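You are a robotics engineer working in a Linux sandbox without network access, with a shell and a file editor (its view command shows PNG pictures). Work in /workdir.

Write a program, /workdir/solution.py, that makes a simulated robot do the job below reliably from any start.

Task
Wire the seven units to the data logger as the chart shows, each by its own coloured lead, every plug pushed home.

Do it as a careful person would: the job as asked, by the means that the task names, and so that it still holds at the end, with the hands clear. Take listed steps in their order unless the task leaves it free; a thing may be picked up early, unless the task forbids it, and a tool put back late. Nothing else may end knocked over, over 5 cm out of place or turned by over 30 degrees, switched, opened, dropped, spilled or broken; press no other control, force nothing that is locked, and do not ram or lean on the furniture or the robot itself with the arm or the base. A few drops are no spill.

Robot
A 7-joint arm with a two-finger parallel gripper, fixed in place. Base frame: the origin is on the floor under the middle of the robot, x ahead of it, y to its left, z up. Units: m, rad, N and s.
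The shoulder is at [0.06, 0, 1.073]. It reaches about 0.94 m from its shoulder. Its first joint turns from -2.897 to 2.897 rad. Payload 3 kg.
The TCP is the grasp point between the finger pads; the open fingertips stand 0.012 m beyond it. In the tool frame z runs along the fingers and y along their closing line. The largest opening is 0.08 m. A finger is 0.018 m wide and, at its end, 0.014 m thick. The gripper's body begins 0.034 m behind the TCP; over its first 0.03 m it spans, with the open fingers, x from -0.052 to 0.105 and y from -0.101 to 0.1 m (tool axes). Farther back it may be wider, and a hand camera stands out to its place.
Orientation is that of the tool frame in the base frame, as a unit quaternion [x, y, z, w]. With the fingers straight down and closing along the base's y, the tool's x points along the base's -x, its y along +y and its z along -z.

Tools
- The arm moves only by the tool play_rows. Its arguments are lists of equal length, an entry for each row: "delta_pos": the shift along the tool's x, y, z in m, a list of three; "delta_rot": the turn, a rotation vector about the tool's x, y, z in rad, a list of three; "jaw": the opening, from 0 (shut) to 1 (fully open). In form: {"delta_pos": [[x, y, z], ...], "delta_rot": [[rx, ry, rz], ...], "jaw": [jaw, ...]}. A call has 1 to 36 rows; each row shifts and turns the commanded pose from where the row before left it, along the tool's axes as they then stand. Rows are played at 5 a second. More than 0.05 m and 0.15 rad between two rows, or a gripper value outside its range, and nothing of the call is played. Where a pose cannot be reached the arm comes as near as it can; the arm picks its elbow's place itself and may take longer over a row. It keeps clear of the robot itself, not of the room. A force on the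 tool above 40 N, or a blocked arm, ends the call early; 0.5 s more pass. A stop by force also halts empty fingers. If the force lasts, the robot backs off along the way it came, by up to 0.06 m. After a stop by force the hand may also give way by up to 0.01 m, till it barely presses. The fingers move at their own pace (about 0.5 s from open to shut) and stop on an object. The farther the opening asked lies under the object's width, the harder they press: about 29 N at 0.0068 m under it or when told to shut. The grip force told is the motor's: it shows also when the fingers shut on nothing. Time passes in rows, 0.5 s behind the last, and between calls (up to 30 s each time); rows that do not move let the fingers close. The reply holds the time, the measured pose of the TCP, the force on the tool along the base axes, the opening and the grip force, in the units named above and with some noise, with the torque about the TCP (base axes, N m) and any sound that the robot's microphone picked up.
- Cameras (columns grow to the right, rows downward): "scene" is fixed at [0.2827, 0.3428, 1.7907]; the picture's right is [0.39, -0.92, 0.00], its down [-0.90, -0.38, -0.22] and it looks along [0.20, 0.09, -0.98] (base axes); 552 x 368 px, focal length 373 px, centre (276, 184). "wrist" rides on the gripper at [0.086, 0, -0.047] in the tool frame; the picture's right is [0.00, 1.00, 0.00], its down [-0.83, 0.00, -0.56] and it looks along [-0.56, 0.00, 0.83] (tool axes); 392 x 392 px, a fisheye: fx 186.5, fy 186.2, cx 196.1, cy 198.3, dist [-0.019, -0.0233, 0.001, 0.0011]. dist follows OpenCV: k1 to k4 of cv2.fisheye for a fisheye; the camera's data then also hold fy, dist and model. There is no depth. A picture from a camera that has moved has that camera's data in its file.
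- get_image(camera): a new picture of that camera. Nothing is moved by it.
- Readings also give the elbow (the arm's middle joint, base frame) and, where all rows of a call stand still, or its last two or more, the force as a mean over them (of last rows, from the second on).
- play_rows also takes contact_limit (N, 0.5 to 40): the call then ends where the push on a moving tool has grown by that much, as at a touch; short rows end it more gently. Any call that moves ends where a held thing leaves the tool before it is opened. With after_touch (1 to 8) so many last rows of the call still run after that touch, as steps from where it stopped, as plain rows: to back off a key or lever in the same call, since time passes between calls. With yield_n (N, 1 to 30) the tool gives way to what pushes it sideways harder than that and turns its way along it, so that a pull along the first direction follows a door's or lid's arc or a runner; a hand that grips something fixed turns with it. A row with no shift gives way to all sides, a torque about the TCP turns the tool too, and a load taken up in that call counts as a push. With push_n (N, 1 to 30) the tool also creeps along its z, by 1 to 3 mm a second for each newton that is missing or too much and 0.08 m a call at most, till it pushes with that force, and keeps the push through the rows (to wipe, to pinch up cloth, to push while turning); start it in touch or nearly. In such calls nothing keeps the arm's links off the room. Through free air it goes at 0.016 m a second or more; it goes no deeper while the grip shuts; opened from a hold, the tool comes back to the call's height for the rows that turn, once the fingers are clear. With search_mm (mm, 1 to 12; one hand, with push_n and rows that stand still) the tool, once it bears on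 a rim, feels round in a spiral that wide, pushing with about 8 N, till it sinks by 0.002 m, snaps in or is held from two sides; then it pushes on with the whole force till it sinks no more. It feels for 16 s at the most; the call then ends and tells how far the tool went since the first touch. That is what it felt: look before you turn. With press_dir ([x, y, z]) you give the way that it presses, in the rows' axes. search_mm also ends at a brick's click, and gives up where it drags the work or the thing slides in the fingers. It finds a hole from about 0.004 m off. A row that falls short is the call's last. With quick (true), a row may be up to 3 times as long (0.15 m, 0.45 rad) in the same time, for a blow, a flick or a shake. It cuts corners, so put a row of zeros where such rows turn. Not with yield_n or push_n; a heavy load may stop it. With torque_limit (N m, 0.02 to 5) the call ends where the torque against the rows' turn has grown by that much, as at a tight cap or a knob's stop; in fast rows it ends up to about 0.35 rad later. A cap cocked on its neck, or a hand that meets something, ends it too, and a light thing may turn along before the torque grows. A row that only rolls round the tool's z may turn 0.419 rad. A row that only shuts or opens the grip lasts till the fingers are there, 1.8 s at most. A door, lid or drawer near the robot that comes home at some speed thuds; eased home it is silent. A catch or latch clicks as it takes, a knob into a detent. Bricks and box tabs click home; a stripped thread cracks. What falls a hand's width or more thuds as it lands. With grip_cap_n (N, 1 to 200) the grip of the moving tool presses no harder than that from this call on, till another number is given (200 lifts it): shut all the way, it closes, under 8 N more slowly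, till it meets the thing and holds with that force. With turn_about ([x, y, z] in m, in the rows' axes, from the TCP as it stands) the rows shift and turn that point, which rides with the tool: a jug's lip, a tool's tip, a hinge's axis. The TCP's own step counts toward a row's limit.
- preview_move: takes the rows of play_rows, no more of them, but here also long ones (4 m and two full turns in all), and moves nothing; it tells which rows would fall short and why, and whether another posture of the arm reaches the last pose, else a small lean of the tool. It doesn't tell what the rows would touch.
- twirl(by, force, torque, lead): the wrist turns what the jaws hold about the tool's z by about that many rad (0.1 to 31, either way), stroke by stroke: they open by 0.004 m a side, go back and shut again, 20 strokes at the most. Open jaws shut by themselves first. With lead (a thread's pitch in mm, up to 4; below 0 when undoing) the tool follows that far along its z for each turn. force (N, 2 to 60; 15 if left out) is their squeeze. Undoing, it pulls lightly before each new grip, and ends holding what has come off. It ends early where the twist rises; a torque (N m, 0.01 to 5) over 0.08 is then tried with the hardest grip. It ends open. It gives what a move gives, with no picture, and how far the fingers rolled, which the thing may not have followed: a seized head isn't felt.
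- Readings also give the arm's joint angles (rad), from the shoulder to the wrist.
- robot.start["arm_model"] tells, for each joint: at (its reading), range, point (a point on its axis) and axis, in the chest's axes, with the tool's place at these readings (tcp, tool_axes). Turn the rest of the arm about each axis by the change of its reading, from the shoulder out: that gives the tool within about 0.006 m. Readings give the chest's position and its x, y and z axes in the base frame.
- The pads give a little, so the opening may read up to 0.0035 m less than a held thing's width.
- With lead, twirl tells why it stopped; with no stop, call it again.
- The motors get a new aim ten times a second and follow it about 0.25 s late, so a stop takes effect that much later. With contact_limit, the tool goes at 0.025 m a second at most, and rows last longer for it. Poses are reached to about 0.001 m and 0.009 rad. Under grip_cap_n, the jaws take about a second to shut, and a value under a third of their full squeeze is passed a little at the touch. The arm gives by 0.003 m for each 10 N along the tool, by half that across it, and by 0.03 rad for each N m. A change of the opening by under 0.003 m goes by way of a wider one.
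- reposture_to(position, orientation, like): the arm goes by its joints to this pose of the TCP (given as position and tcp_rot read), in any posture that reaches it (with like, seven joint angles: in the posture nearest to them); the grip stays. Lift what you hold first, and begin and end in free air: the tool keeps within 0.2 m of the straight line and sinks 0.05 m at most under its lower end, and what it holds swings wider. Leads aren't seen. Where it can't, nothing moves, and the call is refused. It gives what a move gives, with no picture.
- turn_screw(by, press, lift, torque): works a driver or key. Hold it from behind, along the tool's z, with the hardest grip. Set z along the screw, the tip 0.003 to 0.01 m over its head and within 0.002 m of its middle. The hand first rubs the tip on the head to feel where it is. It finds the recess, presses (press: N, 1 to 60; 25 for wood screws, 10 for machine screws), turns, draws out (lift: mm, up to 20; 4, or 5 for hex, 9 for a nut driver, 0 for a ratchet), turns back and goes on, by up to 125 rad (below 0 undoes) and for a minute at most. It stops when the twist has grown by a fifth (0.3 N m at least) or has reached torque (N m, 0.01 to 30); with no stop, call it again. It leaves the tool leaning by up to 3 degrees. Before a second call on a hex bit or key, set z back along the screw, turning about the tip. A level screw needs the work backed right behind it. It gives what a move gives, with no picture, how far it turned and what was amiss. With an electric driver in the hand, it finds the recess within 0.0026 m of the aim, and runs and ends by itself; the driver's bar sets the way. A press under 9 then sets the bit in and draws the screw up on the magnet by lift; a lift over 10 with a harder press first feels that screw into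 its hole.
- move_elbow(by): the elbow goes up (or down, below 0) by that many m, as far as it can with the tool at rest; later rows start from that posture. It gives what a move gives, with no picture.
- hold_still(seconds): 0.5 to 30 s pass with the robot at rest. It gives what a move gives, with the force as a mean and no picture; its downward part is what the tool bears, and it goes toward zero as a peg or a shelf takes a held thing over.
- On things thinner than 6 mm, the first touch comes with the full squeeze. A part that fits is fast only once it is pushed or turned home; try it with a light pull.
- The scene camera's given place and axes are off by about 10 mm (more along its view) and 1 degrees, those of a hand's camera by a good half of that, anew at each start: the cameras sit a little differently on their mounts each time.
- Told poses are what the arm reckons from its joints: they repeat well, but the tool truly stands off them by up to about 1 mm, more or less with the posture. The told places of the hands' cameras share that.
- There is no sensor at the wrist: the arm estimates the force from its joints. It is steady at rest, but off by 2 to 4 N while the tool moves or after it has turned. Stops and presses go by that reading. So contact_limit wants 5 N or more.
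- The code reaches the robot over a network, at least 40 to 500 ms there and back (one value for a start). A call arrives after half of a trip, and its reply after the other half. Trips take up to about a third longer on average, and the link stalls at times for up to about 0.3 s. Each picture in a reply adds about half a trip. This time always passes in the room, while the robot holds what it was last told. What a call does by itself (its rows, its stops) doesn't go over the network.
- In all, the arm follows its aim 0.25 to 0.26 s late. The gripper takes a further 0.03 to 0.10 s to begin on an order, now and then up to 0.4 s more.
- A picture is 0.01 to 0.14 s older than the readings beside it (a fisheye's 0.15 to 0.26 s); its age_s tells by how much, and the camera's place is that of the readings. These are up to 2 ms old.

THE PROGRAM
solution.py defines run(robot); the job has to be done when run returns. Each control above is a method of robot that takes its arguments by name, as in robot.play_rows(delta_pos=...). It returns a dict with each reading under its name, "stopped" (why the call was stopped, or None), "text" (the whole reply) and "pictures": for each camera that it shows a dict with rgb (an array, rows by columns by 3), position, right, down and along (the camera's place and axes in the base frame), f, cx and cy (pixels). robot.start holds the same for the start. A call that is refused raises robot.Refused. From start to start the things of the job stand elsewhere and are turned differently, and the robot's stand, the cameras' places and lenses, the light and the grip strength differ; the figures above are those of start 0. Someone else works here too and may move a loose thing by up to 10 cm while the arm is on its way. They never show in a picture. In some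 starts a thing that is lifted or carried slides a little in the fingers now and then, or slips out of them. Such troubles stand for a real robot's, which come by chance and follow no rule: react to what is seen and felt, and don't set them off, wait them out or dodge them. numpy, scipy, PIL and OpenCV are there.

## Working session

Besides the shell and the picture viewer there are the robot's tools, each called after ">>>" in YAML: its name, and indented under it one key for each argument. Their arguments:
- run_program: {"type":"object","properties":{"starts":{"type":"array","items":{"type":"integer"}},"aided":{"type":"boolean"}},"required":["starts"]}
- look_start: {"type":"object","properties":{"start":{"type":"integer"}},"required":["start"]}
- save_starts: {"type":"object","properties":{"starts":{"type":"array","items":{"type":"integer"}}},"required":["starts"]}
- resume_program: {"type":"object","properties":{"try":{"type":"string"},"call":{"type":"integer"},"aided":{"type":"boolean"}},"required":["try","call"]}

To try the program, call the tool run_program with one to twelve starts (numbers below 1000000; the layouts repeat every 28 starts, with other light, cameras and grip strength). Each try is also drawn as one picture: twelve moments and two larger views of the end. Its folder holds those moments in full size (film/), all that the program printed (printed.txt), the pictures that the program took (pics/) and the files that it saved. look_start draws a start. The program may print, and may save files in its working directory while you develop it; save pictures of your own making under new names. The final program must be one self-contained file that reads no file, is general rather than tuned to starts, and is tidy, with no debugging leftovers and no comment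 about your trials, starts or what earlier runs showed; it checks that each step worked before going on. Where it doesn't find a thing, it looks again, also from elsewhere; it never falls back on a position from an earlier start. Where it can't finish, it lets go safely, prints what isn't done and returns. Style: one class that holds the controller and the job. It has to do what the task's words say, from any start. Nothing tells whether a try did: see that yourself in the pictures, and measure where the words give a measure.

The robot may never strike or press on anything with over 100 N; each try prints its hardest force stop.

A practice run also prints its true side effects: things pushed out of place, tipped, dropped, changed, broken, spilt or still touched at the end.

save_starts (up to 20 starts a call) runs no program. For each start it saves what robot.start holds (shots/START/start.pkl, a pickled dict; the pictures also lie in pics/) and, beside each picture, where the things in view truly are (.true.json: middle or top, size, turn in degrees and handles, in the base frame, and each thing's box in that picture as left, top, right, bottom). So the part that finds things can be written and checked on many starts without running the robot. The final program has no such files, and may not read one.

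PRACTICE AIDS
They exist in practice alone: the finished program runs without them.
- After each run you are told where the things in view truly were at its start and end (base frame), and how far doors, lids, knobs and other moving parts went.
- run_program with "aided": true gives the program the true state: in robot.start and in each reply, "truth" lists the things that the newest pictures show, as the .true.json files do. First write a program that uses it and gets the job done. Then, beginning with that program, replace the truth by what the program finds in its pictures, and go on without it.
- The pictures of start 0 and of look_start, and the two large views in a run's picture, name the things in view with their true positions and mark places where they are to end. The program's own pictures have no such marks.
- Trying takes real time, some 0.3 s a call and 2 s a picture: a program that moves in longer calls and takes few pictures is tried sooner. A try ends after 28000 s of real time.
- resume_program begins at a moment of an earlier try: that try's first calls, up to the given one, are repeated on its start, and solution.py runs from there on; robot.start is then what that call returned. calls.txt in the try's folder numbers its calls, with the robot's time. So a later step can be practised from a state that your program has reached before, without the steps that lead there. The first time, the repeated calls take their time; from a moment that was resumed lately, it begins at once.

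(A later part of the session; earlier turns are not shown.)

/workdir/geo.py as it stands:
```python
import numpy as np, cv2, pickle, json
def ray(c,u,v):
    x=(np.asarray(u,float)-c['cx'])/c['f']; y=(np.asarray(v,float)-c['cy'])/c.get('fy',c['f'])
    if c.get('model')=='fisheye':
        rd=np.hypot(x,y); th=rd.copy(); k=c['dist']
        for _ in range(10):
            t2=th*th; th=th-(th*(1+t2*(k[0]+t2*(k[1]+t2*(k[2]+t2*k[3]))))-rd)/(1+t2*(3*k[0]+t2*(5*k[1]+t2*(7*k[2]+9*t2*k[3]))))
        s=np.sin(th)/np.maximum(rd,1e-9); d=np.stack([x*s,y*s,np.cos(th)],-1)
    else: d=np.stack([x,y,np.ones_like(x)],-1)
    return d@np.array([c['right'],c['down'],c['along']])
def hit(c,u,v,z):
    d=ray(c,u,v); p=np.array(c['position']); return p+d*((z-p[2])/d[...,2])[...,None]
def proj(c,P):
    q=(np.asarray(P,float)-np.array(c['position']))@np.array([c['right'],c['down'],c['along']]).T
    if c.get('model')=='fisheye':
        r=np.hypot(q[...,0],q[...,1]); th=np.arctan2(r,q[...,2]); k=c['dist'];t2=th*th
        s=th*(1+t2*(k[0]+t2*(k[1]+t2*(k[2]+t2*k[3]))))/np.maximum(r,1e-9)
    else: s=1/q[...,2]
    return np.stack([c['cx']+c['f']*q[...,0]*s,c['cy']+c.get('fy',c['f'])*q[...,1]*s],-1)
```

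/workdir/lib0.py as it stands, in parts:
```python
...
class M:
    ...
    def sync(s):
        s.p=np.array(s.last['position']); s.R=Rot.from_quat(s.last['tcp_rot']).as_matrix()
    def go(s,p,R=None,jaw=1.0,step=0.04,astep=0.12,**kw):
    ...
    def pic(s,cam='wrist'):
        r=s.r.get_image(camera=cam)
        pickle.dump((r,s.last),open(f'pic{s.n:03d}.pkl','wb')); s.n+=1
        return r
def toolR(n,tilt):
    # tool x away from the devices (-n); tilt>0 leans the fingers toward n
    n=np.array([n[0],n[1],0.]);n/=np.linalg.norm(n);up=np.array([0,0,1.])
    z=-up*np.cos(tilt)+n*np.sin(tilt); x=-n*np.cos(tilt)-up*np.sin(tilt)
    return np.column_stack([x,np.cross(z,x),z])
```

View /workdir/v/a.png

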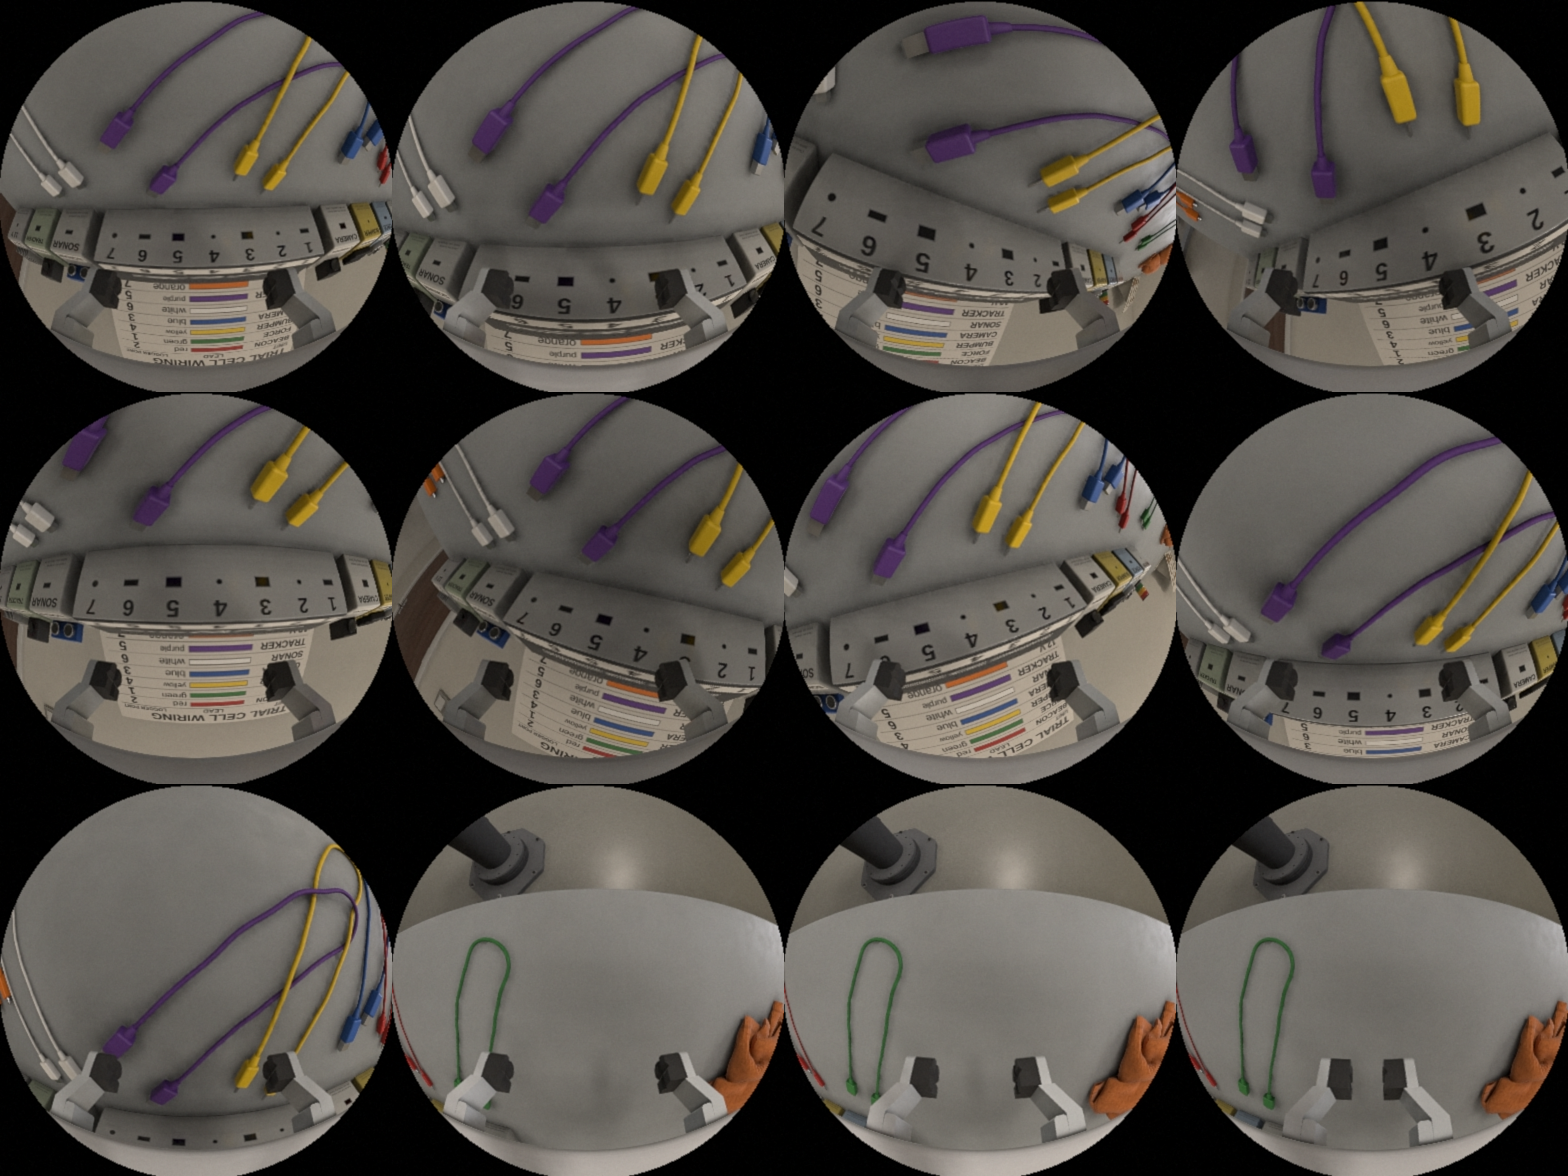

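View /workdir/v/b.png

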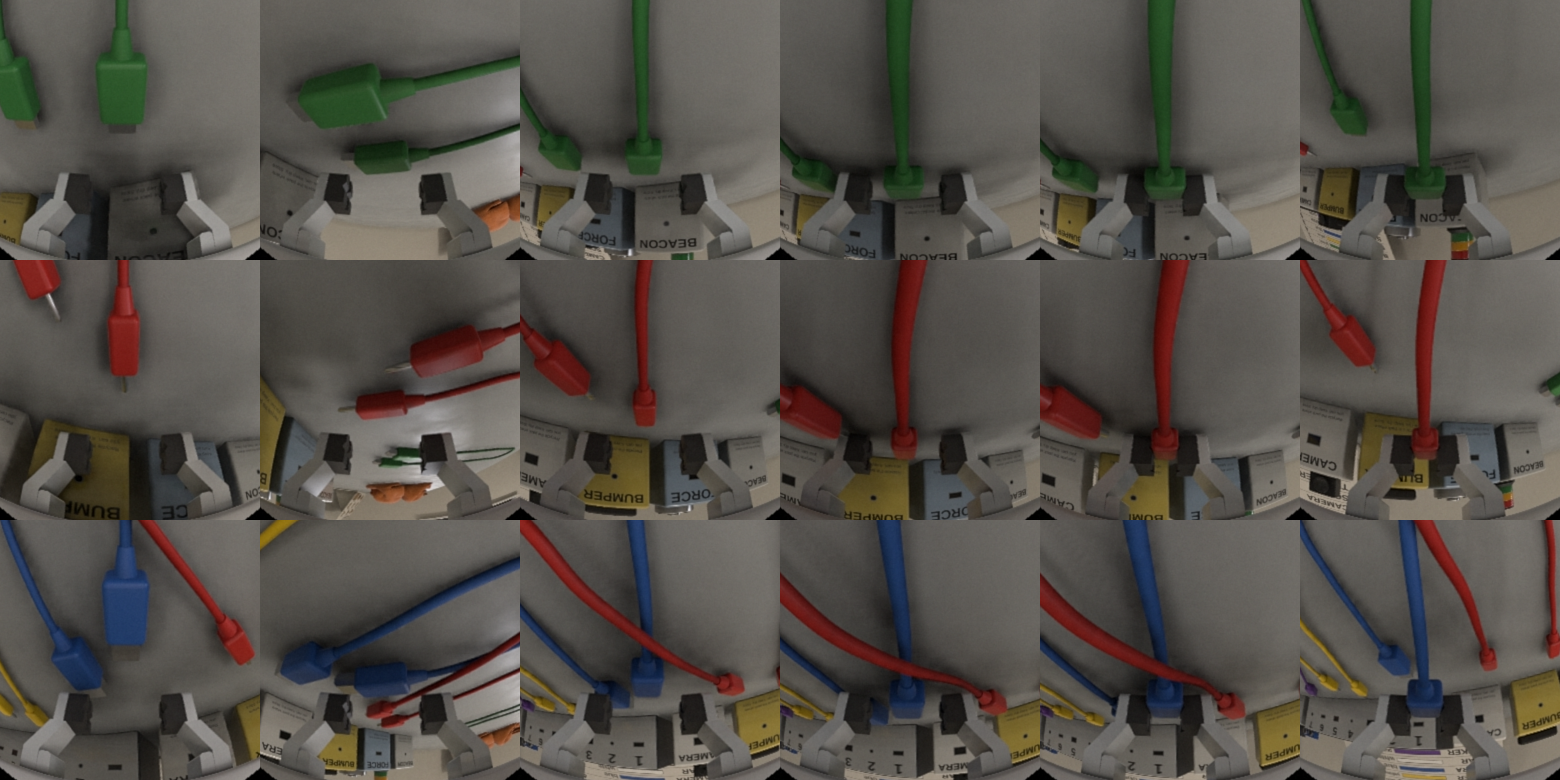

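```bash
cd /workdir; cat > t2.py <<'E'
from geo import *
import glob
from scipy.spatial.transform import Rotation as Rot
from scipy.optimize import least_squares
O=np.array([0.679,0.438,0.74]);a=np.array([0.692,-0.722,0]);a/=np.linalg.norm(a);n=np.array([-a[1],a[0],0]);up=np.array([0,0,1.])
fs=sorted(glob.glob('runs/004_start0/pic*.pkl'))[:9]+sorted(glob.glob('runs/003_start0/pic*.pkl'))[2:]
D=[pickle.load(open(f,'rb')) for f in fs]
cams=[d[0]['pictures']['wrist'] for d in D]
S=np.array([-0.435,-0.36,-0.284,-0.209,-0.139,-0.097,-0.053,-0.02,0.022,0.056,0.097,0.167,0.243,0.317])
out=[]
for c in cams[:9]:
    U,V=np.meshgrid(np.arange(-0.25,0.25,0.0004),np.arange(0.085,0.01,-0.0004))
    P=O+U[...,None]*a+V[...,None]*up
    uv=proj(c,P).astype(np.float32)
    im=cv2.remap(c['rgb'],uv[...,0],uv[...,1],cv2.INTER_CUBIC)[...,::-1]
    out.append(np.clip(im*1.8,0,255).astype(np.uint8))
cv2.imwrite('v/b.png',np.vstack(out))
ims=[pickle.load(open(f,'rb'))[0]['pictures']['wrist']['rgb'][...,::-1] for f in sorted(glob.glob('runs/004_start0/pic*.pkl'))]
a=[cv2.resize(np.clip(ims[i][245:345,146:246]*1.6,0,255).astype(np.uint8),None,fx=5,fy=5,interpolation=cv2.INTER_CUBIC) for i in (11,12,16,18,24,30)]
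cv2.imwrite('v/a.png',np.vstack([np.hstack(a[:3]),np.hstack(a[3:])]))
for r,l in D[:9]:
    c=r['pictures']['wrist'];R=Rot.from_quat(l['tcp_rot']).as_matrix()
    print(R.T@(c['position']-l['position']),R.T@c['along'],R.T@c['right'])
E
python3 t2.py
```

```text
[ 0.08503113  0.00082971 -0.04795819] [-5.62500806e-01  4.07371034e-04  8.26777562e-01] [-8.42897048e-04  9.99992970e-01 -1.07647870e-03]
[ 0.08517841  0.00022154 -0.04812151] [-0.56187085  0.00103553  0.82726596] [ 6.20925998e-04  1.00002767e+00 -7.89109117e-04]
[ 0.08499551 -0.0001164  -0.04789373] [-5.63509487e-01  1.95654697e-04  8.26070796e-01] [ 1.97503964e-05  1.00001385e+00 -2.58691957e-04]
[ 0.08522994  0.0006998  -0.04814548] [-0.56251916  0.0008269   0.82686091] [-8.19719526e-04  9.99988572e-01 -1.58840528e-03]
[ 0.08457369  0.00031712 -0.04755724] [-5.64479188e-01  8.02189300e-04  8.25523963e-01] [ 3.36959610e-04  9.99990975e-01 -7.46296172e-04]
[ 0.08515086  0.00022907 -0.0478487 ] [-0.56326832 -0.00095964  0.82617489] [-4.88858204e-04  1.00004438e+00  9.17731106e-04]
[ 0.08521047  0.00064459 -0.04751821] [-0.5646132   0.00127164  0.82544784] [ 9.50572194e-04  1.00005495e+00 -8.23942815e-04]
[ 0.08510369  0.00033652 -0.04841425] [-0.56231466  0.00149939  0.8269581 ] [ 9.69163415e-04  1.00001005e+00 -1.11438912e-03]
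[ 0.08541698  0.00018923 -0.04857256] [-0.56342339  0.00086405  0.82615863] [ 2.31697003e-05  1.00002336e+00 -9.81229817e-04]
```

View /workdir/v/b.png

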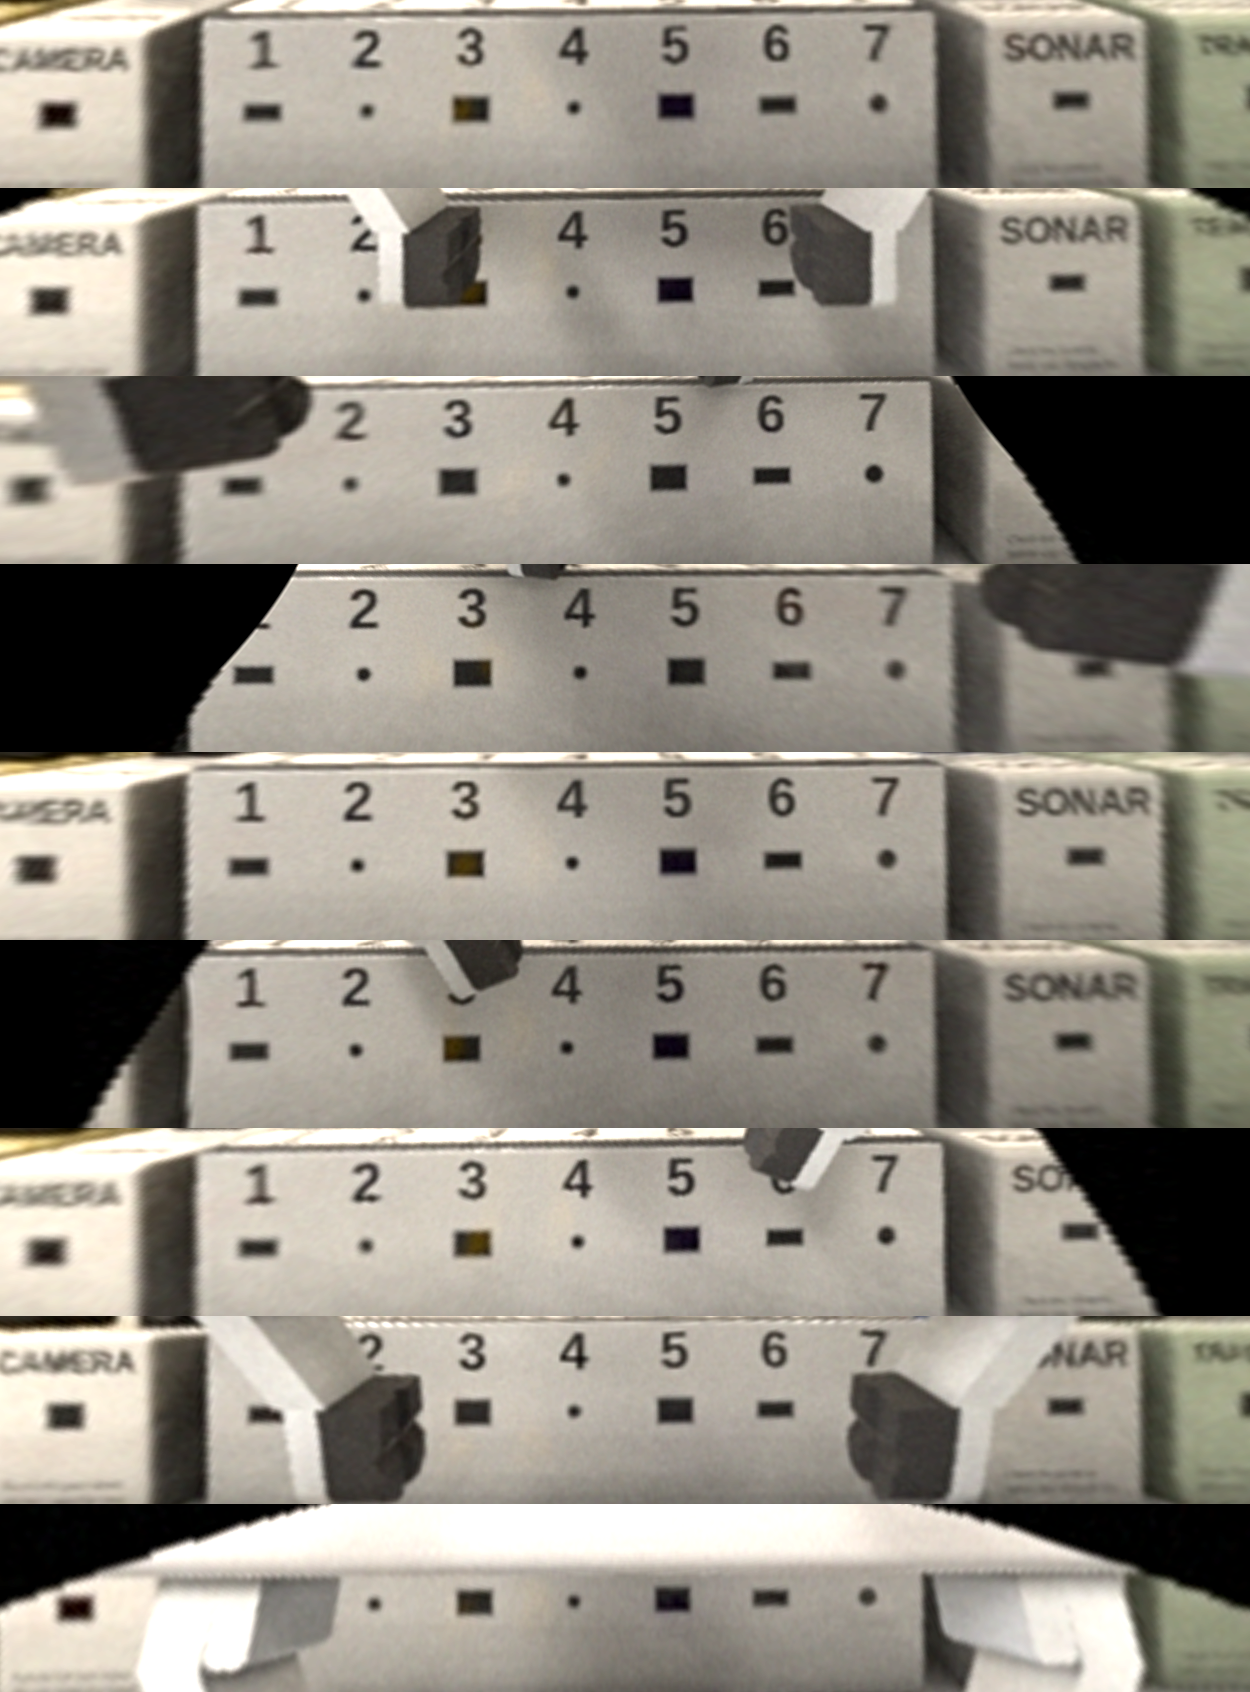

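View /workdir/v/a.png

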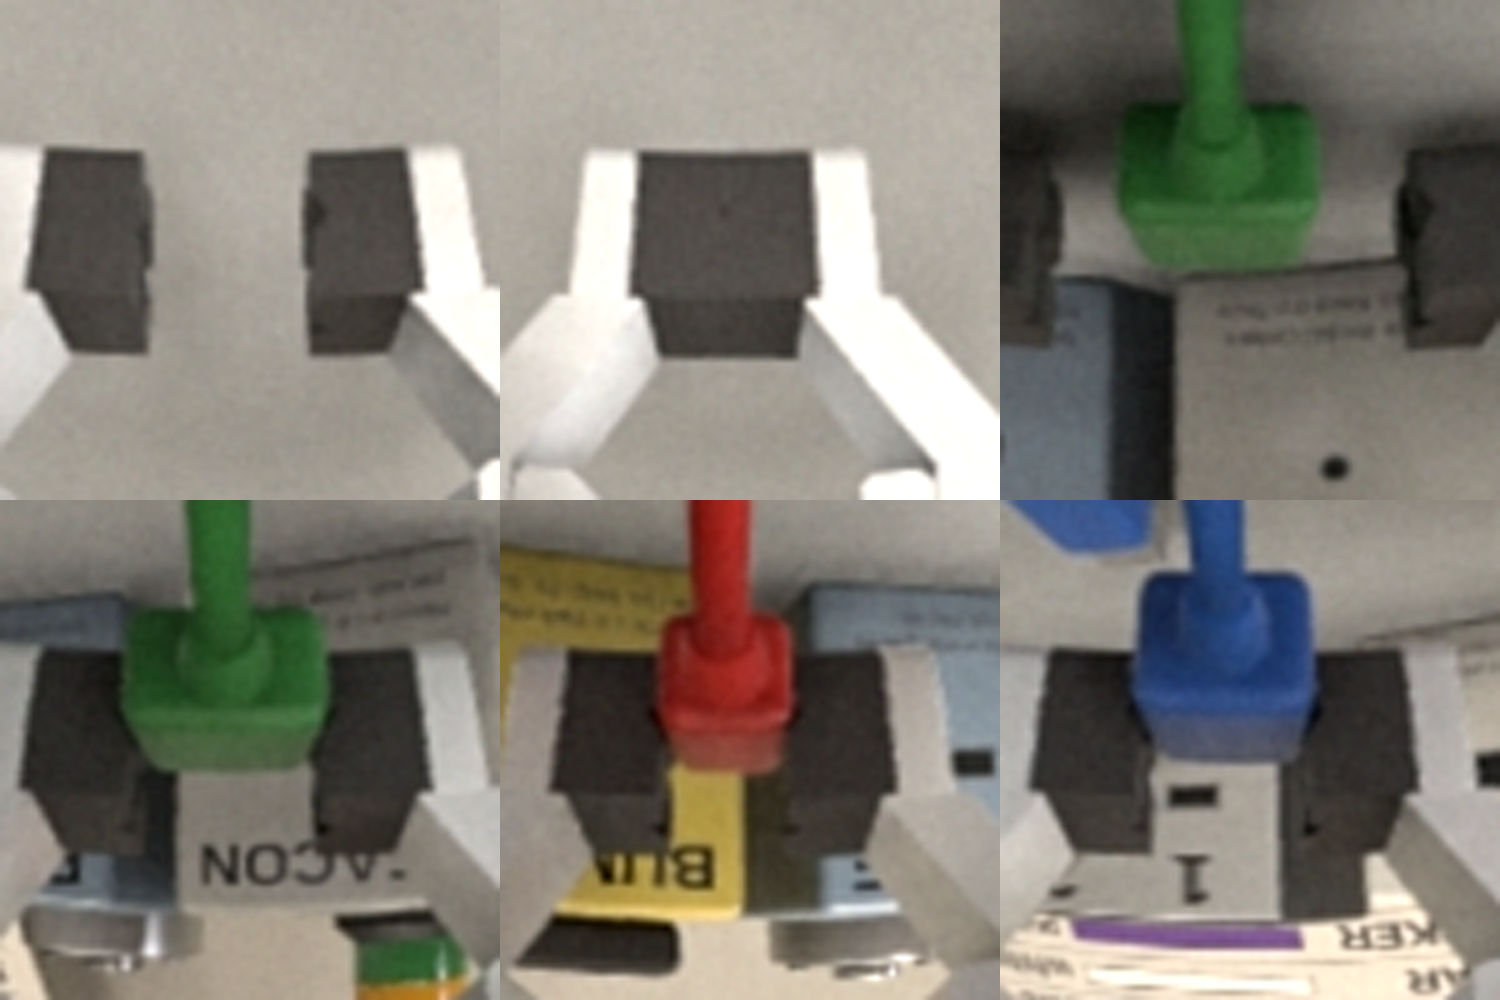

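```bash
cd /workdir; cat > t3.py <<'E'
from geo import *
import glob
from scipy.spatial.transform import Rotation as Rot
from scipy.optimize import least_squares
from scipy.special import erf
np.set_printoptions(suppress=True,linewidth=200)
for i in range(0,28,4):
    l=pickle.load(open(f'shots/{i}/start.pkl','rb'));c=l['pictures']['wrist'];am=l['arm_model'];R=np.array(am['tool_axes']).T
    print(R.T@(c['position']-np.array(am['tcp'])-[0,0,1.073]),R.T@c['along'],R.T@c['right'])
O=np.array([0.679,0.438,0.74]);a=np.array([0.692,-0.722,0]);a/=np.linalg.norm(a);n=np.array([-a[1],a[0],0]);up=np.array([0,0,1.])
fs=sorted(glob.glob('runs/004_start0/pic*.pkl'))[:9]+sorted(glob.glob('runs/003_start0/pic*.pkl'))[2:]
D=[pickle.load(open(f,'rb')) for f in fs]
cams=[d[0]['pictures']['wrist'] for d in D]
S=np.array([-0.435,-0.36,-0.288,-0.222,-0.143,-0.102,-0.061,-0.02,0.02,0.06,0.10,0.173,0.243,0.313])
kind='jajbajbjbacabc'
SZ={'j':(0.0045,0.0045),'a':(0.013,0.006),'b':(0.013,0.009),'c':(0.0065,0.0065)}
P0=O+S[:,None]*a+0.043*up
def corr(c,x):
    c=dict(c);R=np.array([c['right'],c['down'],c['along']]).T
    c['position']=c['position']+R@x[:3];R=R@Rot.from_rotvec(x[3:6]).as_matrix()
    c['right'],c['down'],c['along']=R.T
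    if len(x)>6:
        c['f']=c['f']*(1+x[6]);c['fy']=c['fy']*(1+x[6]);c['cx']+=x[7];c['cy']+=x[8];c['dist']=c['dist']+[x[9],0,0,0]
    return c
def meas(c,P,k,rng):
    res=0.0004
    U,V=np.meshgrid(np.arange(-0.012-rng,0.012+rng,res),np.arange(-0.009-rng,0.009+rng,res))
    uv=proj(c,P+U[...,None]*a+V[...,None]*up).astype(np.float32)
    if np.hypot(uv[...,0]-196,uv[...,1]-196).max()>190 or np.linalg.norm(P-c['position'])>0.25: return None
    g=cv2.remap(c['rgb'].astype(np.float32).mean(2),uv[...,0],uv[...,1],cv2.INTER_CUBIC)
    def shape(u,v,w,h,s):
        if k in 'jc': return 0.5*(1+erf((w/2-np.hypot(u,v))/s))
        return 0.25*(erf((w/2-u)/s)+erf((w/2+u)/s))*(erf((h/2-v)/s)+erf((h/2+v)/s))
    w,h=SZ[k]
    u,v=np.meshgrid(np.arange(-27,28)*res,np.arange(-20,21)*res)
    r=cv2.matchTemplate(g,-shape(u,v,w,h,0.0008).astype(np.float32),cv2.TM_CCOEFF_NORMED)
    _,mx,_,(ix,iy)=cv2.minMaxLoc(r)
    if mx<0.8: return None
    sl=np.s_[iy:iy+41,ix:ix+55];G=g[sl];Uu=U[sl]*1000;Vv=V[sl]*1000
    def f(x):
        m=shape(Uu-x[0],Vv-x[1],x[2],x[3],x[4]).ravel()
        A=np.c_[m*0+1,Uu.ravel(),Vv.ravel(),m]
        return A@np.linalg.lstsq(A,G.ravel(),rcond=None)[0]-G.ravel()
    x=least_squares(f,[Uu[20,27],Vv[20,27],w*1000,h*1000,0.8]).x
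    return proj(c,P+x[0]/1000*a+x[1]/1000*up),x[2:],mx
x=np.zeros(6);P=P0.copy()
for it,rng in enumerate([0.012,0.006,0.002]):
    obs=[];sz={}
    for i,c in enumerate(cams):
        cc=corr(c,x)
        for j in range(14):
            m=meas(cc,P[j],kind[j],rng)
            if m: obs.append((i,j,*m[0])); sz.setdefault(j,[]).append(m[1])
    obs=np.array(obs);I=obs[:,0].astype(int);J=obs[:,1].astype(int)
    def res(z,nx):
        Q=z[nx:].reshape(-1,3);r=np.zeros((len(obs),2))
        for i,c in enumerate(cams): r[I==i]=proj(corr(c,z[:nx]),Q[J[I==i]])-obs[I==i,2:]
        return np.r_[r.ravel(),(Q-P0).ravel()*5]
    s=least_squares(res,np.r_[x,P.ravel()],args=(6,),loss='soft_l1',f_scale=0.3,x_scale='jac')
    x=s.x[:6];P=s.x[6:].reshape(-1,3);r=s.fun[:2*len(obs)].reshape(-1,2)
    print(len(obs),(x*1000).round(2),np.sqrt(np.mean(r**2)),np.median(abs(r)))
    d=np.linalg.svd(P-P.mean(0))[2][0];a=d*np.sign(d@a);a[2]=0;a/=np.linalg.norm(a);n=np.array([-a[1],a[0],0])
print('sd',np.sqrt(np.diag(np.linalg.inv(s.jac.T@s.jac)))[:6]*1000*0.2)
for i in range(len(cams)): print(i,(I==i).sum(),r[I==i].mean(0).round(2),r[I==i].std(0).round(2))
print(a,P[7])
for j in range(14): print(j,((P[j]-P[7])@np.array([a,n,up]).T*1000).round(2),np.median(sz[j],0).round(2),len(sz[j]))
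pickle.dump((x,P,a),open('cal0.pkl','wb'))
s=least_squares(res,np.r_[x,0,0,0,0,P.ravel()],args=(10,),loss='soft_l1',f_scale=0.3,x_scale='jac');r=s.fun[:2*len(obs)]
print(s.x[:10]*1000,np.sqrt(np.mean(r**2)),np.median(abs(r)))
E
python3 t3.py
```

```text
[ 0.08576731  0.00069437 -0.0483684 ] [-0.56272096  0.00104076  0.82665079] [ 0.00049909  1.00000165 -0.00099928]
[ 0.0851808   0.0003     -0.04803408] [-0.56226932 -0.0005      0.82692504] [0.00010028 1.         0.00069996]
[ 0.08559037  0.00072054 -0.0485167 ] [-0.56173443  0.00085987  0.82731316] [-0.00030036  1.00000112 -0.00119992]
[ 0.08539171 -0.00078636 -0.04821681] [-0.56283802  0.00160342  0.82651194] [ 0.0018999   1.00000495 -0.00080068]
[ 0.08529582 -0.0007414  -0.04820837] [-0.56361716 -0.00058576  0.82605643] [-0.0013      0.9999996  -0.00019995]
[ 0.08642122 -0.00047051 -0.04846551] [-0.56343368 -0.0003467   0.82617488] [-0.00079988  1.00000471 -0.00019928]
[ 0.08659516  0.00002496 -0.04840866] [-0.56231767  0.00084042  0.82695606] [ 0.00039995  1.00000022 -0.00070008]
91 [ 1.85 -5.32  8.75 -9.08 10.15  2.63] 0.28227737794588914 0.16875355311714202
102 [ 2.16 -5.26  8.74 -8.9   8.19  3.18] 0.3016902347857057 0.17674001180779442
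106 [ 2.16 -5.27  8.73 -8.97  8.16  3.15] 0.303801514965789 0.17678792714804104
sd [0.16988805 0.17364207 0.11421033 0.69661337 0.6670285  0.33656851]
0 7 [-0.06  0.03] [0.04 0.05]
1 6 [0.08 0.09] [0.17 0.1 ]
2 7 [-0.02  0.15] [0.13 0.06]
3 6 [-0.01 -0.07] [0.12 0.09]
4 8 [ 0.16 -0.18] [0.07 0.08]
5 8 [0.09 0.16] [0.04 0.07]
6 7 [0.26 0.34] [0.11 0.03]
7 5 [ 0.13 -0.22] [0.19 0.12]
8 6 [ 0.22 -0.22] [0.05 0.12]
9 2 [-0.22  0.08] [0.22 0.08]
10 2 [-0.2  0.3] [0.13 0.  ]
11 4 [ 0.25 -0.21] [0.2  0.16]
12 5 [-0.29  0.08] [0.49 0.08]
13 6 [-0.41 -0.24] [0.08 0.07]
14 6 [-0.6 -0. ] [0.29 0.13]
15 6 [-0.63 -0.01] [0.16 0.07]
16 4 [-0.09 -0.02] [0.11 0.09]
17 5 [ 0.36 -0.6 ] [0.33 0.27]
18 3 [0.11 0.1 ] [0.24 0.17]
19 3 [-0.17  0.68] [0.12 0.25]
[ 0.69867055 -0.71544354  0.        ] [0.65602425 0.44737026 0.78143928]
0 [-414.31   12.18   -4.33] [5.21 4.82 1.01] 1
1 [-337.78   -2.62   -0.24] [13.43  5.69  0.93] 3
2 [-262.12   -2.35   -0.02] [4.18 4.5  0.97] 3
3 [-187.77   -1.85    0.07] [13.3   9.38  1.04] 3
4 [-114.35   -1.07    0.03] [13.4   5.72  1.39] 10
5 [-76.26  -0.5   -0.05] [4.31 4.5  1.47] 13
6 [-38.23   0.13  -0.14] [13.18  9.21  1.17] 12
7 [0. 0. 0.] [4.2  4.49 1.16] 12
8 [38.01  0.89 -0.12] [12.95  9.09  1.14] 13
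9 [76.02  1.26 -0.12] [13.37  5.7   1.18] 12
10 [113.97   1.79  -0.22] [6.36 6.5  1.19] 12
11 [187.59   2.68  -0.26] [13.29  5.78  1.41] 7
12 [262.63   3.21  -0.4 ] [13.13  9.11  0.91] 3
13 [337.65   2.6   -0.46] [6.29 6.5  1.03] 2
[  2.13720512  -5.29522853   8.73678655 -10.23285114   8.89468259   3.05233093  -0.96030336 123.06255608 248.77611972   1.35855036] 0.300448149362409 0.16691737626302938
```

```bash
cd /workdir; cat >> geo.py <<'E'
from scipy.spatial.transform import Rotation as Rot
np.set_printoptions(suppress=True,linewidth=200)
def corr(c,x):
    c=dict(c);R=np.array([c['right'],c['down'],c['along']]).T
    c['position']=c['position']+R@x[:3];R=R@Rot.from_rotvec(x[3:6]).as_matrix()
    c['right'],c['down'],c['along']=R.T
    return c
up=np.array([0,0,1.])
E
cat > t4.py <<'E'
from geo import *
x,P,a=pickle.load(open('cal0.pkl','rb'))
def L(i,run='004'): return corr(pickle.load(open(f'runs/{run}_start0/pic{i:03d}.pkl','rb'))[0]['pictures']['wrist'],x)
rows=[]
for i,c0,yaw,H in [(13,(0.3,0.693),-67,0.012),(19,(0.413,0.588),-30,0.012),(25,(0.435,0.477),-66,0.014)]:
    h=np.array([np.cos(np.radians(yaw+90)),np.sin(np.radians(yaw+90)),0]);s=np.cross(up,h)
    row=[]
    for k,z,e2 in [(i,H,s),(i,H/2,s),(i+1,H/2,up)]:
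        c=L(k)
        U,V=np.meshgrid(np.arange(-0.04,0.04,0.00015),np.arange(0.018,-0.018,-0.00015))
        uv=proj(c,np.array([*c0,0.74+z])+U[...,None]*h+V[...,None]*e2).astype(np.float32)
        im=np.clip(cv2.remap(c['rgb'],uv[...,0],uv[...,1],cv2.INTER_CUBIC)[...,::-1]*1.8,0,255).astype(np.uint8).copy()
        for u in range(-40,41,5): xx=int((u+40)/0.15);cv2.line(im,(xx,0),(xx,12 if u%10 else 25),(255,255,255));
        for u in range(-30,31,10): cv2.putText(im,str(u),(int((u+40)/0.15)-8,40),0,0.4,(255,255,255))
        for v in range(-15,16,5): yy=int((18-v)/0.15);cv2.line(im,(0,yy),(20,yy),(255,255,255))
        row.append(im)
    rows.append(np.hstack(row))
cv2.imwrite('v/a.png',np.vstack(rows))
E
python3 t4.py
```

```text
(no output)
```

View /workdir/v/a.png

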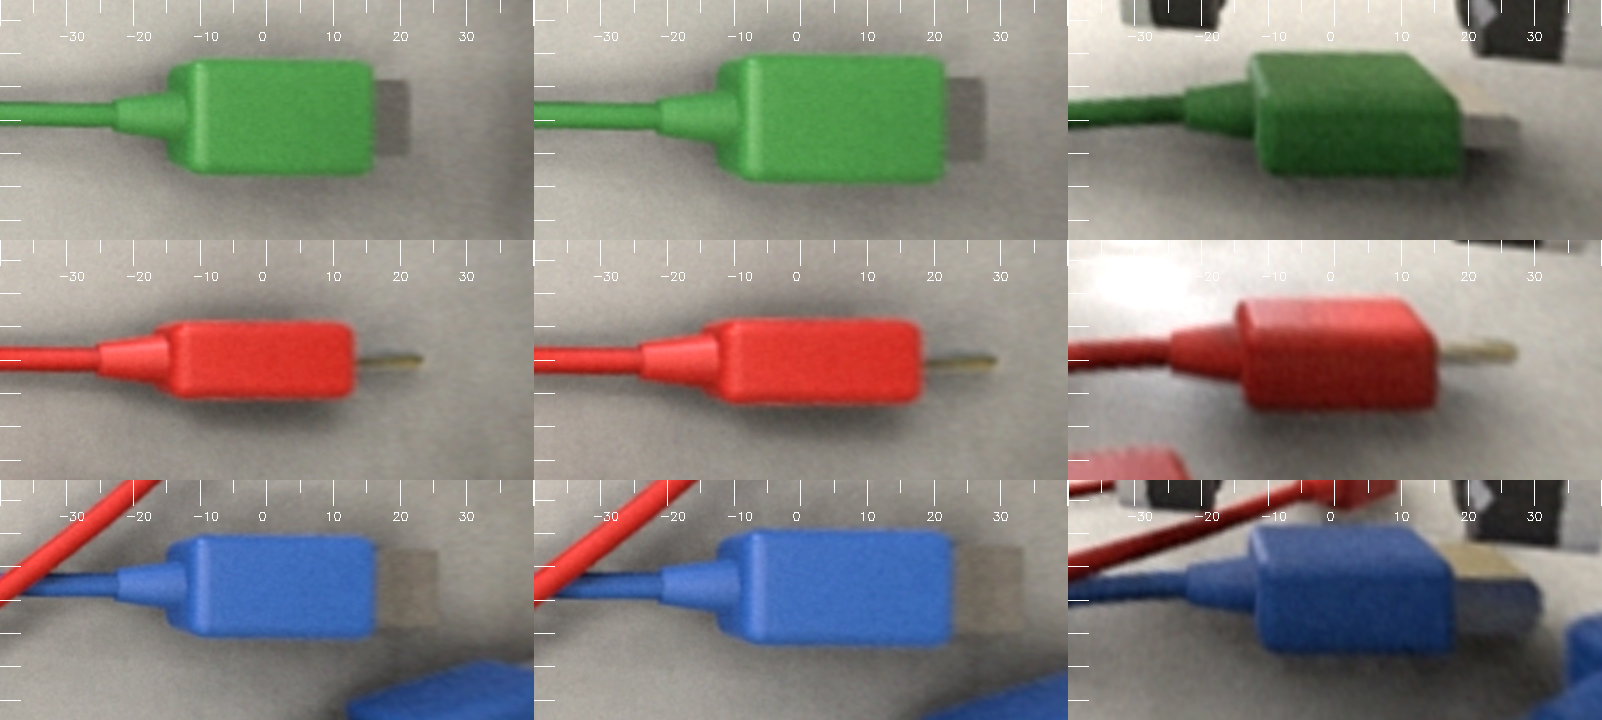

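```bash
cd /workdir; python3 -c "
from geo import *
x,P,a=pickle.load(open('cal0.pkl','rb'))
Q=P[1:];d=np.linalg.svd(Q-Q.mean(0))[2][0];d*=np.sign(d@a);print(d,Q[3:10].mean(0))
n=np.cross(up,d);print(((P-Q[3:10].mean(0))@np.array([d,n,up]).T*1000).round(2))
"
cat lib0.py > solution.py; cat >> solution.py <<'E'
up=np.array([0,0,1.])
def rz(v,t): return Rot.from_rotvec([0,0,t]).apply(v)
def brief(r):
    return ' | '.join(l for l in r['text'].split('\n') if not l.startswith(('joint','elbow','chest','tcp_rot','stops so')))
def run(robot):
    m=M(robot)
    O=np.array([0.6559,0.4475,0.7814]);a=np.array([0.7060,-0.7082,0]);a/=np.linalg.norm(a);n=np.cross(up,a)
    S=np.array([-412.5,-337.5,-262.5,-187.5,-114,-76,-38,0,38,76,114,187.5,262.5,337.5])/1000
    T=0.26
    def still(j=1.0,k=2):
        m.last=robot.play_rows(delta_pos=[[0,0,0]]*k,delta_rot=[[0,0,0]]*k,jaw=[j]*k)
    def plugs(col):
        tr=m.pic()['truth']; lead=[t for t in tr if t['name']==col+' lead'][0]
        return [t for t in tr if t['name']==col+' plug'],lead
    def rel(p): return ((np.array(p)-Q)@np.array([a,n,up]).T*1000).round(1)
    m.go(O-0.2*n-0.25*a+0.15*up,toolR(n,0))
    for col,j,TL,mode in [('green',1,0.009,'plain'),('green',4,0.009,'search'),('red',0,0.014,'plain'),('red',5,0.014,'search'),('blue',3,0.013,'search'),('blue',6,0.013,'plain')]:
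        print('=====',col,j,mode)
        ps,lead=plugs(col); print(ps)
        t=[t for t in ps if t['centre'][2]<0.76][0]
        c=np.array(t['centre']);h=rz([1,0,0],np.radians(t['yaw']+90))
        if h@(c-lead['centre'])<0: h=-h
        tot=t['size'][2];H=t['size'][1]
        front=c+h*(tot/2-TL); g=front-0.017*h; g[2]=0.7555
        m.go(g+0.07*up,toolR(h,T),jaw=0.4)
        m.go(g+0.015*up,jaw=0.4); m.go(g,jaw=0.4,step=0.008)
        still(0,1); print(brief(m.last))
        m.go(g+0.06*up,jaw=0)
        Q=O+S[j]*a; dz=0.7555-(0.74+H/2)
        home=Q-0.017*n+dz*up
        m.go(home-(TL+0.03)*n+0.02*up,toolR(n,T),jaw=0,step=0.03)
        m.go(home-(TL+0.02)*n+0.01*a,jaw=0); still(0); m.pic()
        off=0.002*a if mode=='search' else 0*a
        m.go(home-(TL+0.002)*n+off,jaw=0,step=0.01); still(0); r=m.pic(); print([t for t in r['truth'] if t['name']==col+' plug'])
        print('home',rel(home),'at',rel(m.last['position']))
        d=(m.R.T@n)
        if mode=='plain':
            k=int((TL+0.006)/0.001)
            m.last=robot.play_rows(delta_pos=[(d*0.001).tolist()]*k,delta_rot=[[0,0,0]]*k,jaw=[0]*k,contact_limit=15)
        else:
            m.last=robot.play_rows(delta_pos=[[0,0,0]]*2,delta_rot=[[0,0,0]]*2,jaw=[0]*2,push_n=15,search_mm=4,press_dir=d.tolist())
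        print(brief(m.last),rel(m.last['position'])); m.sync()
        still(0); r=m.pic(); print(brief(m.last),[t for t in r['truth'] if t['name']==col+' plug'])
        still(0.35,1); m.sync()
        m.go(m.p+0.04*up-0.02*n,jaw=0.35); m.pic()
        m.go(m.p+0.08*up-0.08*n,jaw=0.35)
    m.go(O-0.2*n+0.15*up,toolR(n,0));m.pic('scene')
E
```

```text
[ 0.70548487 -0.70872475 -0.00056249] [0.6561941  0.44770487 0.78135083]
[[-414.06   15.79   -4.24]
 [-337.67    0.26   -0.15]
 [-262.02   -0.2     0.07]
 [-187.66   -0.41    0.16]
 [-114.24   -0.34    0.12]
 [ -76.15   -0.13    0.04]
 [ -38.11    0.14   -0.05]
 [   0.12   -0.36    0.09]
 [  38.13    0.17   -0.03]
 [  76.14    0.17   -0.04]
 [ 114.1     0.34   -0.13]
 [ 187.72    0.53   -0.17]
 [ 262.77    0.34   -0.31]
 [ 337.77   -0.99   -0.37]]
```

```bash
cd /workdir; sed -i 's/O=np.array(\[0.6559,0.4475,0.7814\]);a=np.array(\[0.7060,-0.7082,0\])/O=np.array([0.6562,0.4477,0.7814]);a=np.array([0.7055,-0.7087,0])/' solution.py; grep -n "O=np" solution.py
```

```text
39:    O=np.array([0.6562,0.4477,0.7814]);a=np.array([0.7055,-0.7087,0]);a/=np.linalg.norm(a);n=np.cross(up,a)
```

>>> run_program:
  starts: [0]
  aided: true

```text
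start 0: the program ran to its end; ended at 164 s after 123 calls; force stops 3, the hardest at 40 N; side effects: none; picture: runs/005_start0/film.png
truly, at the start (base frame, m): red lead middle [0.348, 0.452, 0.745]; red plug middle [0.413, 0.588, 0.746], turned -30.0 degrees; red plug middle [0.423, 0.54, 0.747], turned -16.0 degrees; green lead middle [0.187, 0.62, 0.743]; green plug middle [0.3, 0.693, 0.746], turned -67.0 degrees; green plug middle [0.319, 0.649, 0.746], turned -67.0 degrees; yellow lead middle [0.458, 0.371, 0.744]; yellow plug middle [0.575, 0.45, 0.746], turned -62.0 degrees; yellow plug middle [0.584, 0.412, 0.746], turned -60.0 degrees; blue lead middle [0.353, 0.392, 0.744]; blue plug middle [0.435, 0.477, 0.747], turned -66.0 degrees; blue plug middle [0.478, 0.471, 0.747], turned -49.0 degrees; white lead middle [0.674, 0.16, 0.743]; white plug middle [0.757, 0.267, 0.746], turned -28.0 degrees; white plug middle [0.715, 0.289, 0.746], turned -28.0 degrees; purple lead middle [0.509, 0.35, 0.744]
truly, at the end (base frame, m): red lead middle [0.347, 0.535, 0.743]; red plug middle [0.34, 0.713, 0.746], turned -11.0 degrees; red plug middle [0.484, 0.576, 0.746], turned -45.0 degrees; green lead middle [0.34, 0.558, 0.751]; green plug middle [0.407, 0.676, 0.78], turned -45.0 degrees; green plug middle [0.35, 0.674, 0.746], turned 10.0 degrees; yellow lead middle [0.458, 0.371, 0.744]; yellow plug middle [0.575, 0.45, 0.746], turned -62.0 degrees; yellow plug middle [0.584, 0.412, 0.746], turned -60.0 degrees; blue lead middle [0.459, 0.454, 0.76]; blue plug middle [0.514, 0.571, 0.781], turned -45.0 degrees; blue plug middle [0.62, 0.465, 0.78], turned -45.0 degrees; white lead middle [0.674, 0.16, 0.743]; white plug middle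 [0.757, 0.267, 0.746], turned -28.0 degrees; white plug middle [0.715, 0.289, 0.746], turned -28.0 degrees; purple lead middle [0.509, 0.35, 0.744]
me': 'blue plug', 'centre': [0.5, 0.474, 0.747], 'size': [0.016, 0.014, 0.051], 'yaw': -63.0, 'tilt': 90, 'foot_top_z': [0.74, 0.754]}]
go [0.496  0.472  0.8255] err [-0.2  0.2 -0.6] [ 0.0017 -0.0016  0.0012] None [] 141.6 [1.3, 1.2, -0.8]
go [0.496  0.472  0.7705] err [-0.3 -0.1 -0.9] [ 0.0001 -0.002  -0.001 ] None [] 142.8 [1.4, 0.0, -0.8]
go [0.496  0.472  0.7555] err [-0.3  0.  -0.7] [-0.0004 -0.     -0.0009] None [] 143.9 [1.9, -0.6, 0.7]
time_s: 144.9 | position: [0.4957, 0.472, 0.7549] | wrist_force: [2.2, -0.6, 0.6] | mean force: [2.02, -0.93, 0.54] | moment: [-0.13, 0.51, -0.09] | width: 0.0153 | finger_force: 28.9
go [0.496  0.472  0.8155] err [ 0.1 -0.7 -0.4] [-0.0004 -0.     -0.0009] None [] 146.0 [2.2, -0.7, -0.8]
go [0.5869 0.4323 0.8099] err [-0.1  0.7 -0.1] [0.0032 0.0051 0.0022] None [] 147.5 [-0.3, 0.0, 0.6]
go [0.601  0.4323 0.7899] err [-0.1 -0.4 -0.6] [ 0.0015  0.0047 -0.0006] None [] 148.5 [2.4, 1.1, -0.5]
go [0.6067 0.4521 0.7899] err [-0.2 -0.2 -0.4] [ 0.0007  0.0065 -0.0005] None [] 151.1 [0.5, -0.1, -1.6]
[{'name': 'blue plug', 'centre': [0.514, 0.571, 0.781], 'size': [0.016, 0.014, 0.051], 'yaw': -45.0, 'tilt': 88, 'foot_top_z': [0.773, 0.788]}, {'name': 'blue plug', 'centre': [0.61, 0.456, 0.782], 'size': [0.016, 0.014, 0.051], 'yaw': -45.0, 'tilt': 90, 'foot_top_z': [0.775, 0.789]}]
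home [ -0.  -17.    8.5] at [  0.  -32.2   8.3]
time_s: 156.8 | position: [0.6167, 0.4613, 0.7882] | wrist_force: [-2.6, 0.3, -0.7] | moment: [0.15, -0.08, -0.01] | width: 0.0153 | finger_force: 29.2 | heard: snap | stopped in row 18: the force on the tool changed by as much as was asked; the commanded pose now lies on the row's line, as far along as the tool got [  0.5 -18.4   6.8]
time_s: 157.8 | position: [0.6167, 0.4613, 0.7883] | wrist_force: [-1.6, -1.7, -2.9] | mean force: [-1.69, -0.91, -2.26] | moment: [0.19, -0.11, -0.07] | width: 0.0153 | finger_force: 29.4 [{'name': 'blue plug', 'centre': [0.514, 0.571, 0.781], 'size': [0.016, 0.014, 0.051], 'yaw': -45.0, 'tilt': 88, 'foot_top_z': [0.773, 0.788]}, {'name': 'blue plug', 'centre': [0.62, 0.465, 0.781], 'size': [0.016, 0.014, 0.051], 'yaw': -45.0, 'tilt': 88, 'foot_top_z': [0.773, 0.788]}]
go [0.6024 0.4476 0.8291] err [ 0.3 -0.5 -0.1] [0.0011 0.0026 0.0003] None [] 160.7 [-1.1, 0.6, 0.2]
go [0.5457 0.3911 0.9091] err [ 1.1 -0.4 -0.5] [-0.001   0.0017  0.0019] None [] 162.3 [-0.4, 0.3, 1.2]
go [0.5145 0.3066 0.9314] err [ 1.2 -0.5  0.1] [0.0074 0.0031 0.0054] None [] 163.6 [0.3, 0.3, -0.1]
```

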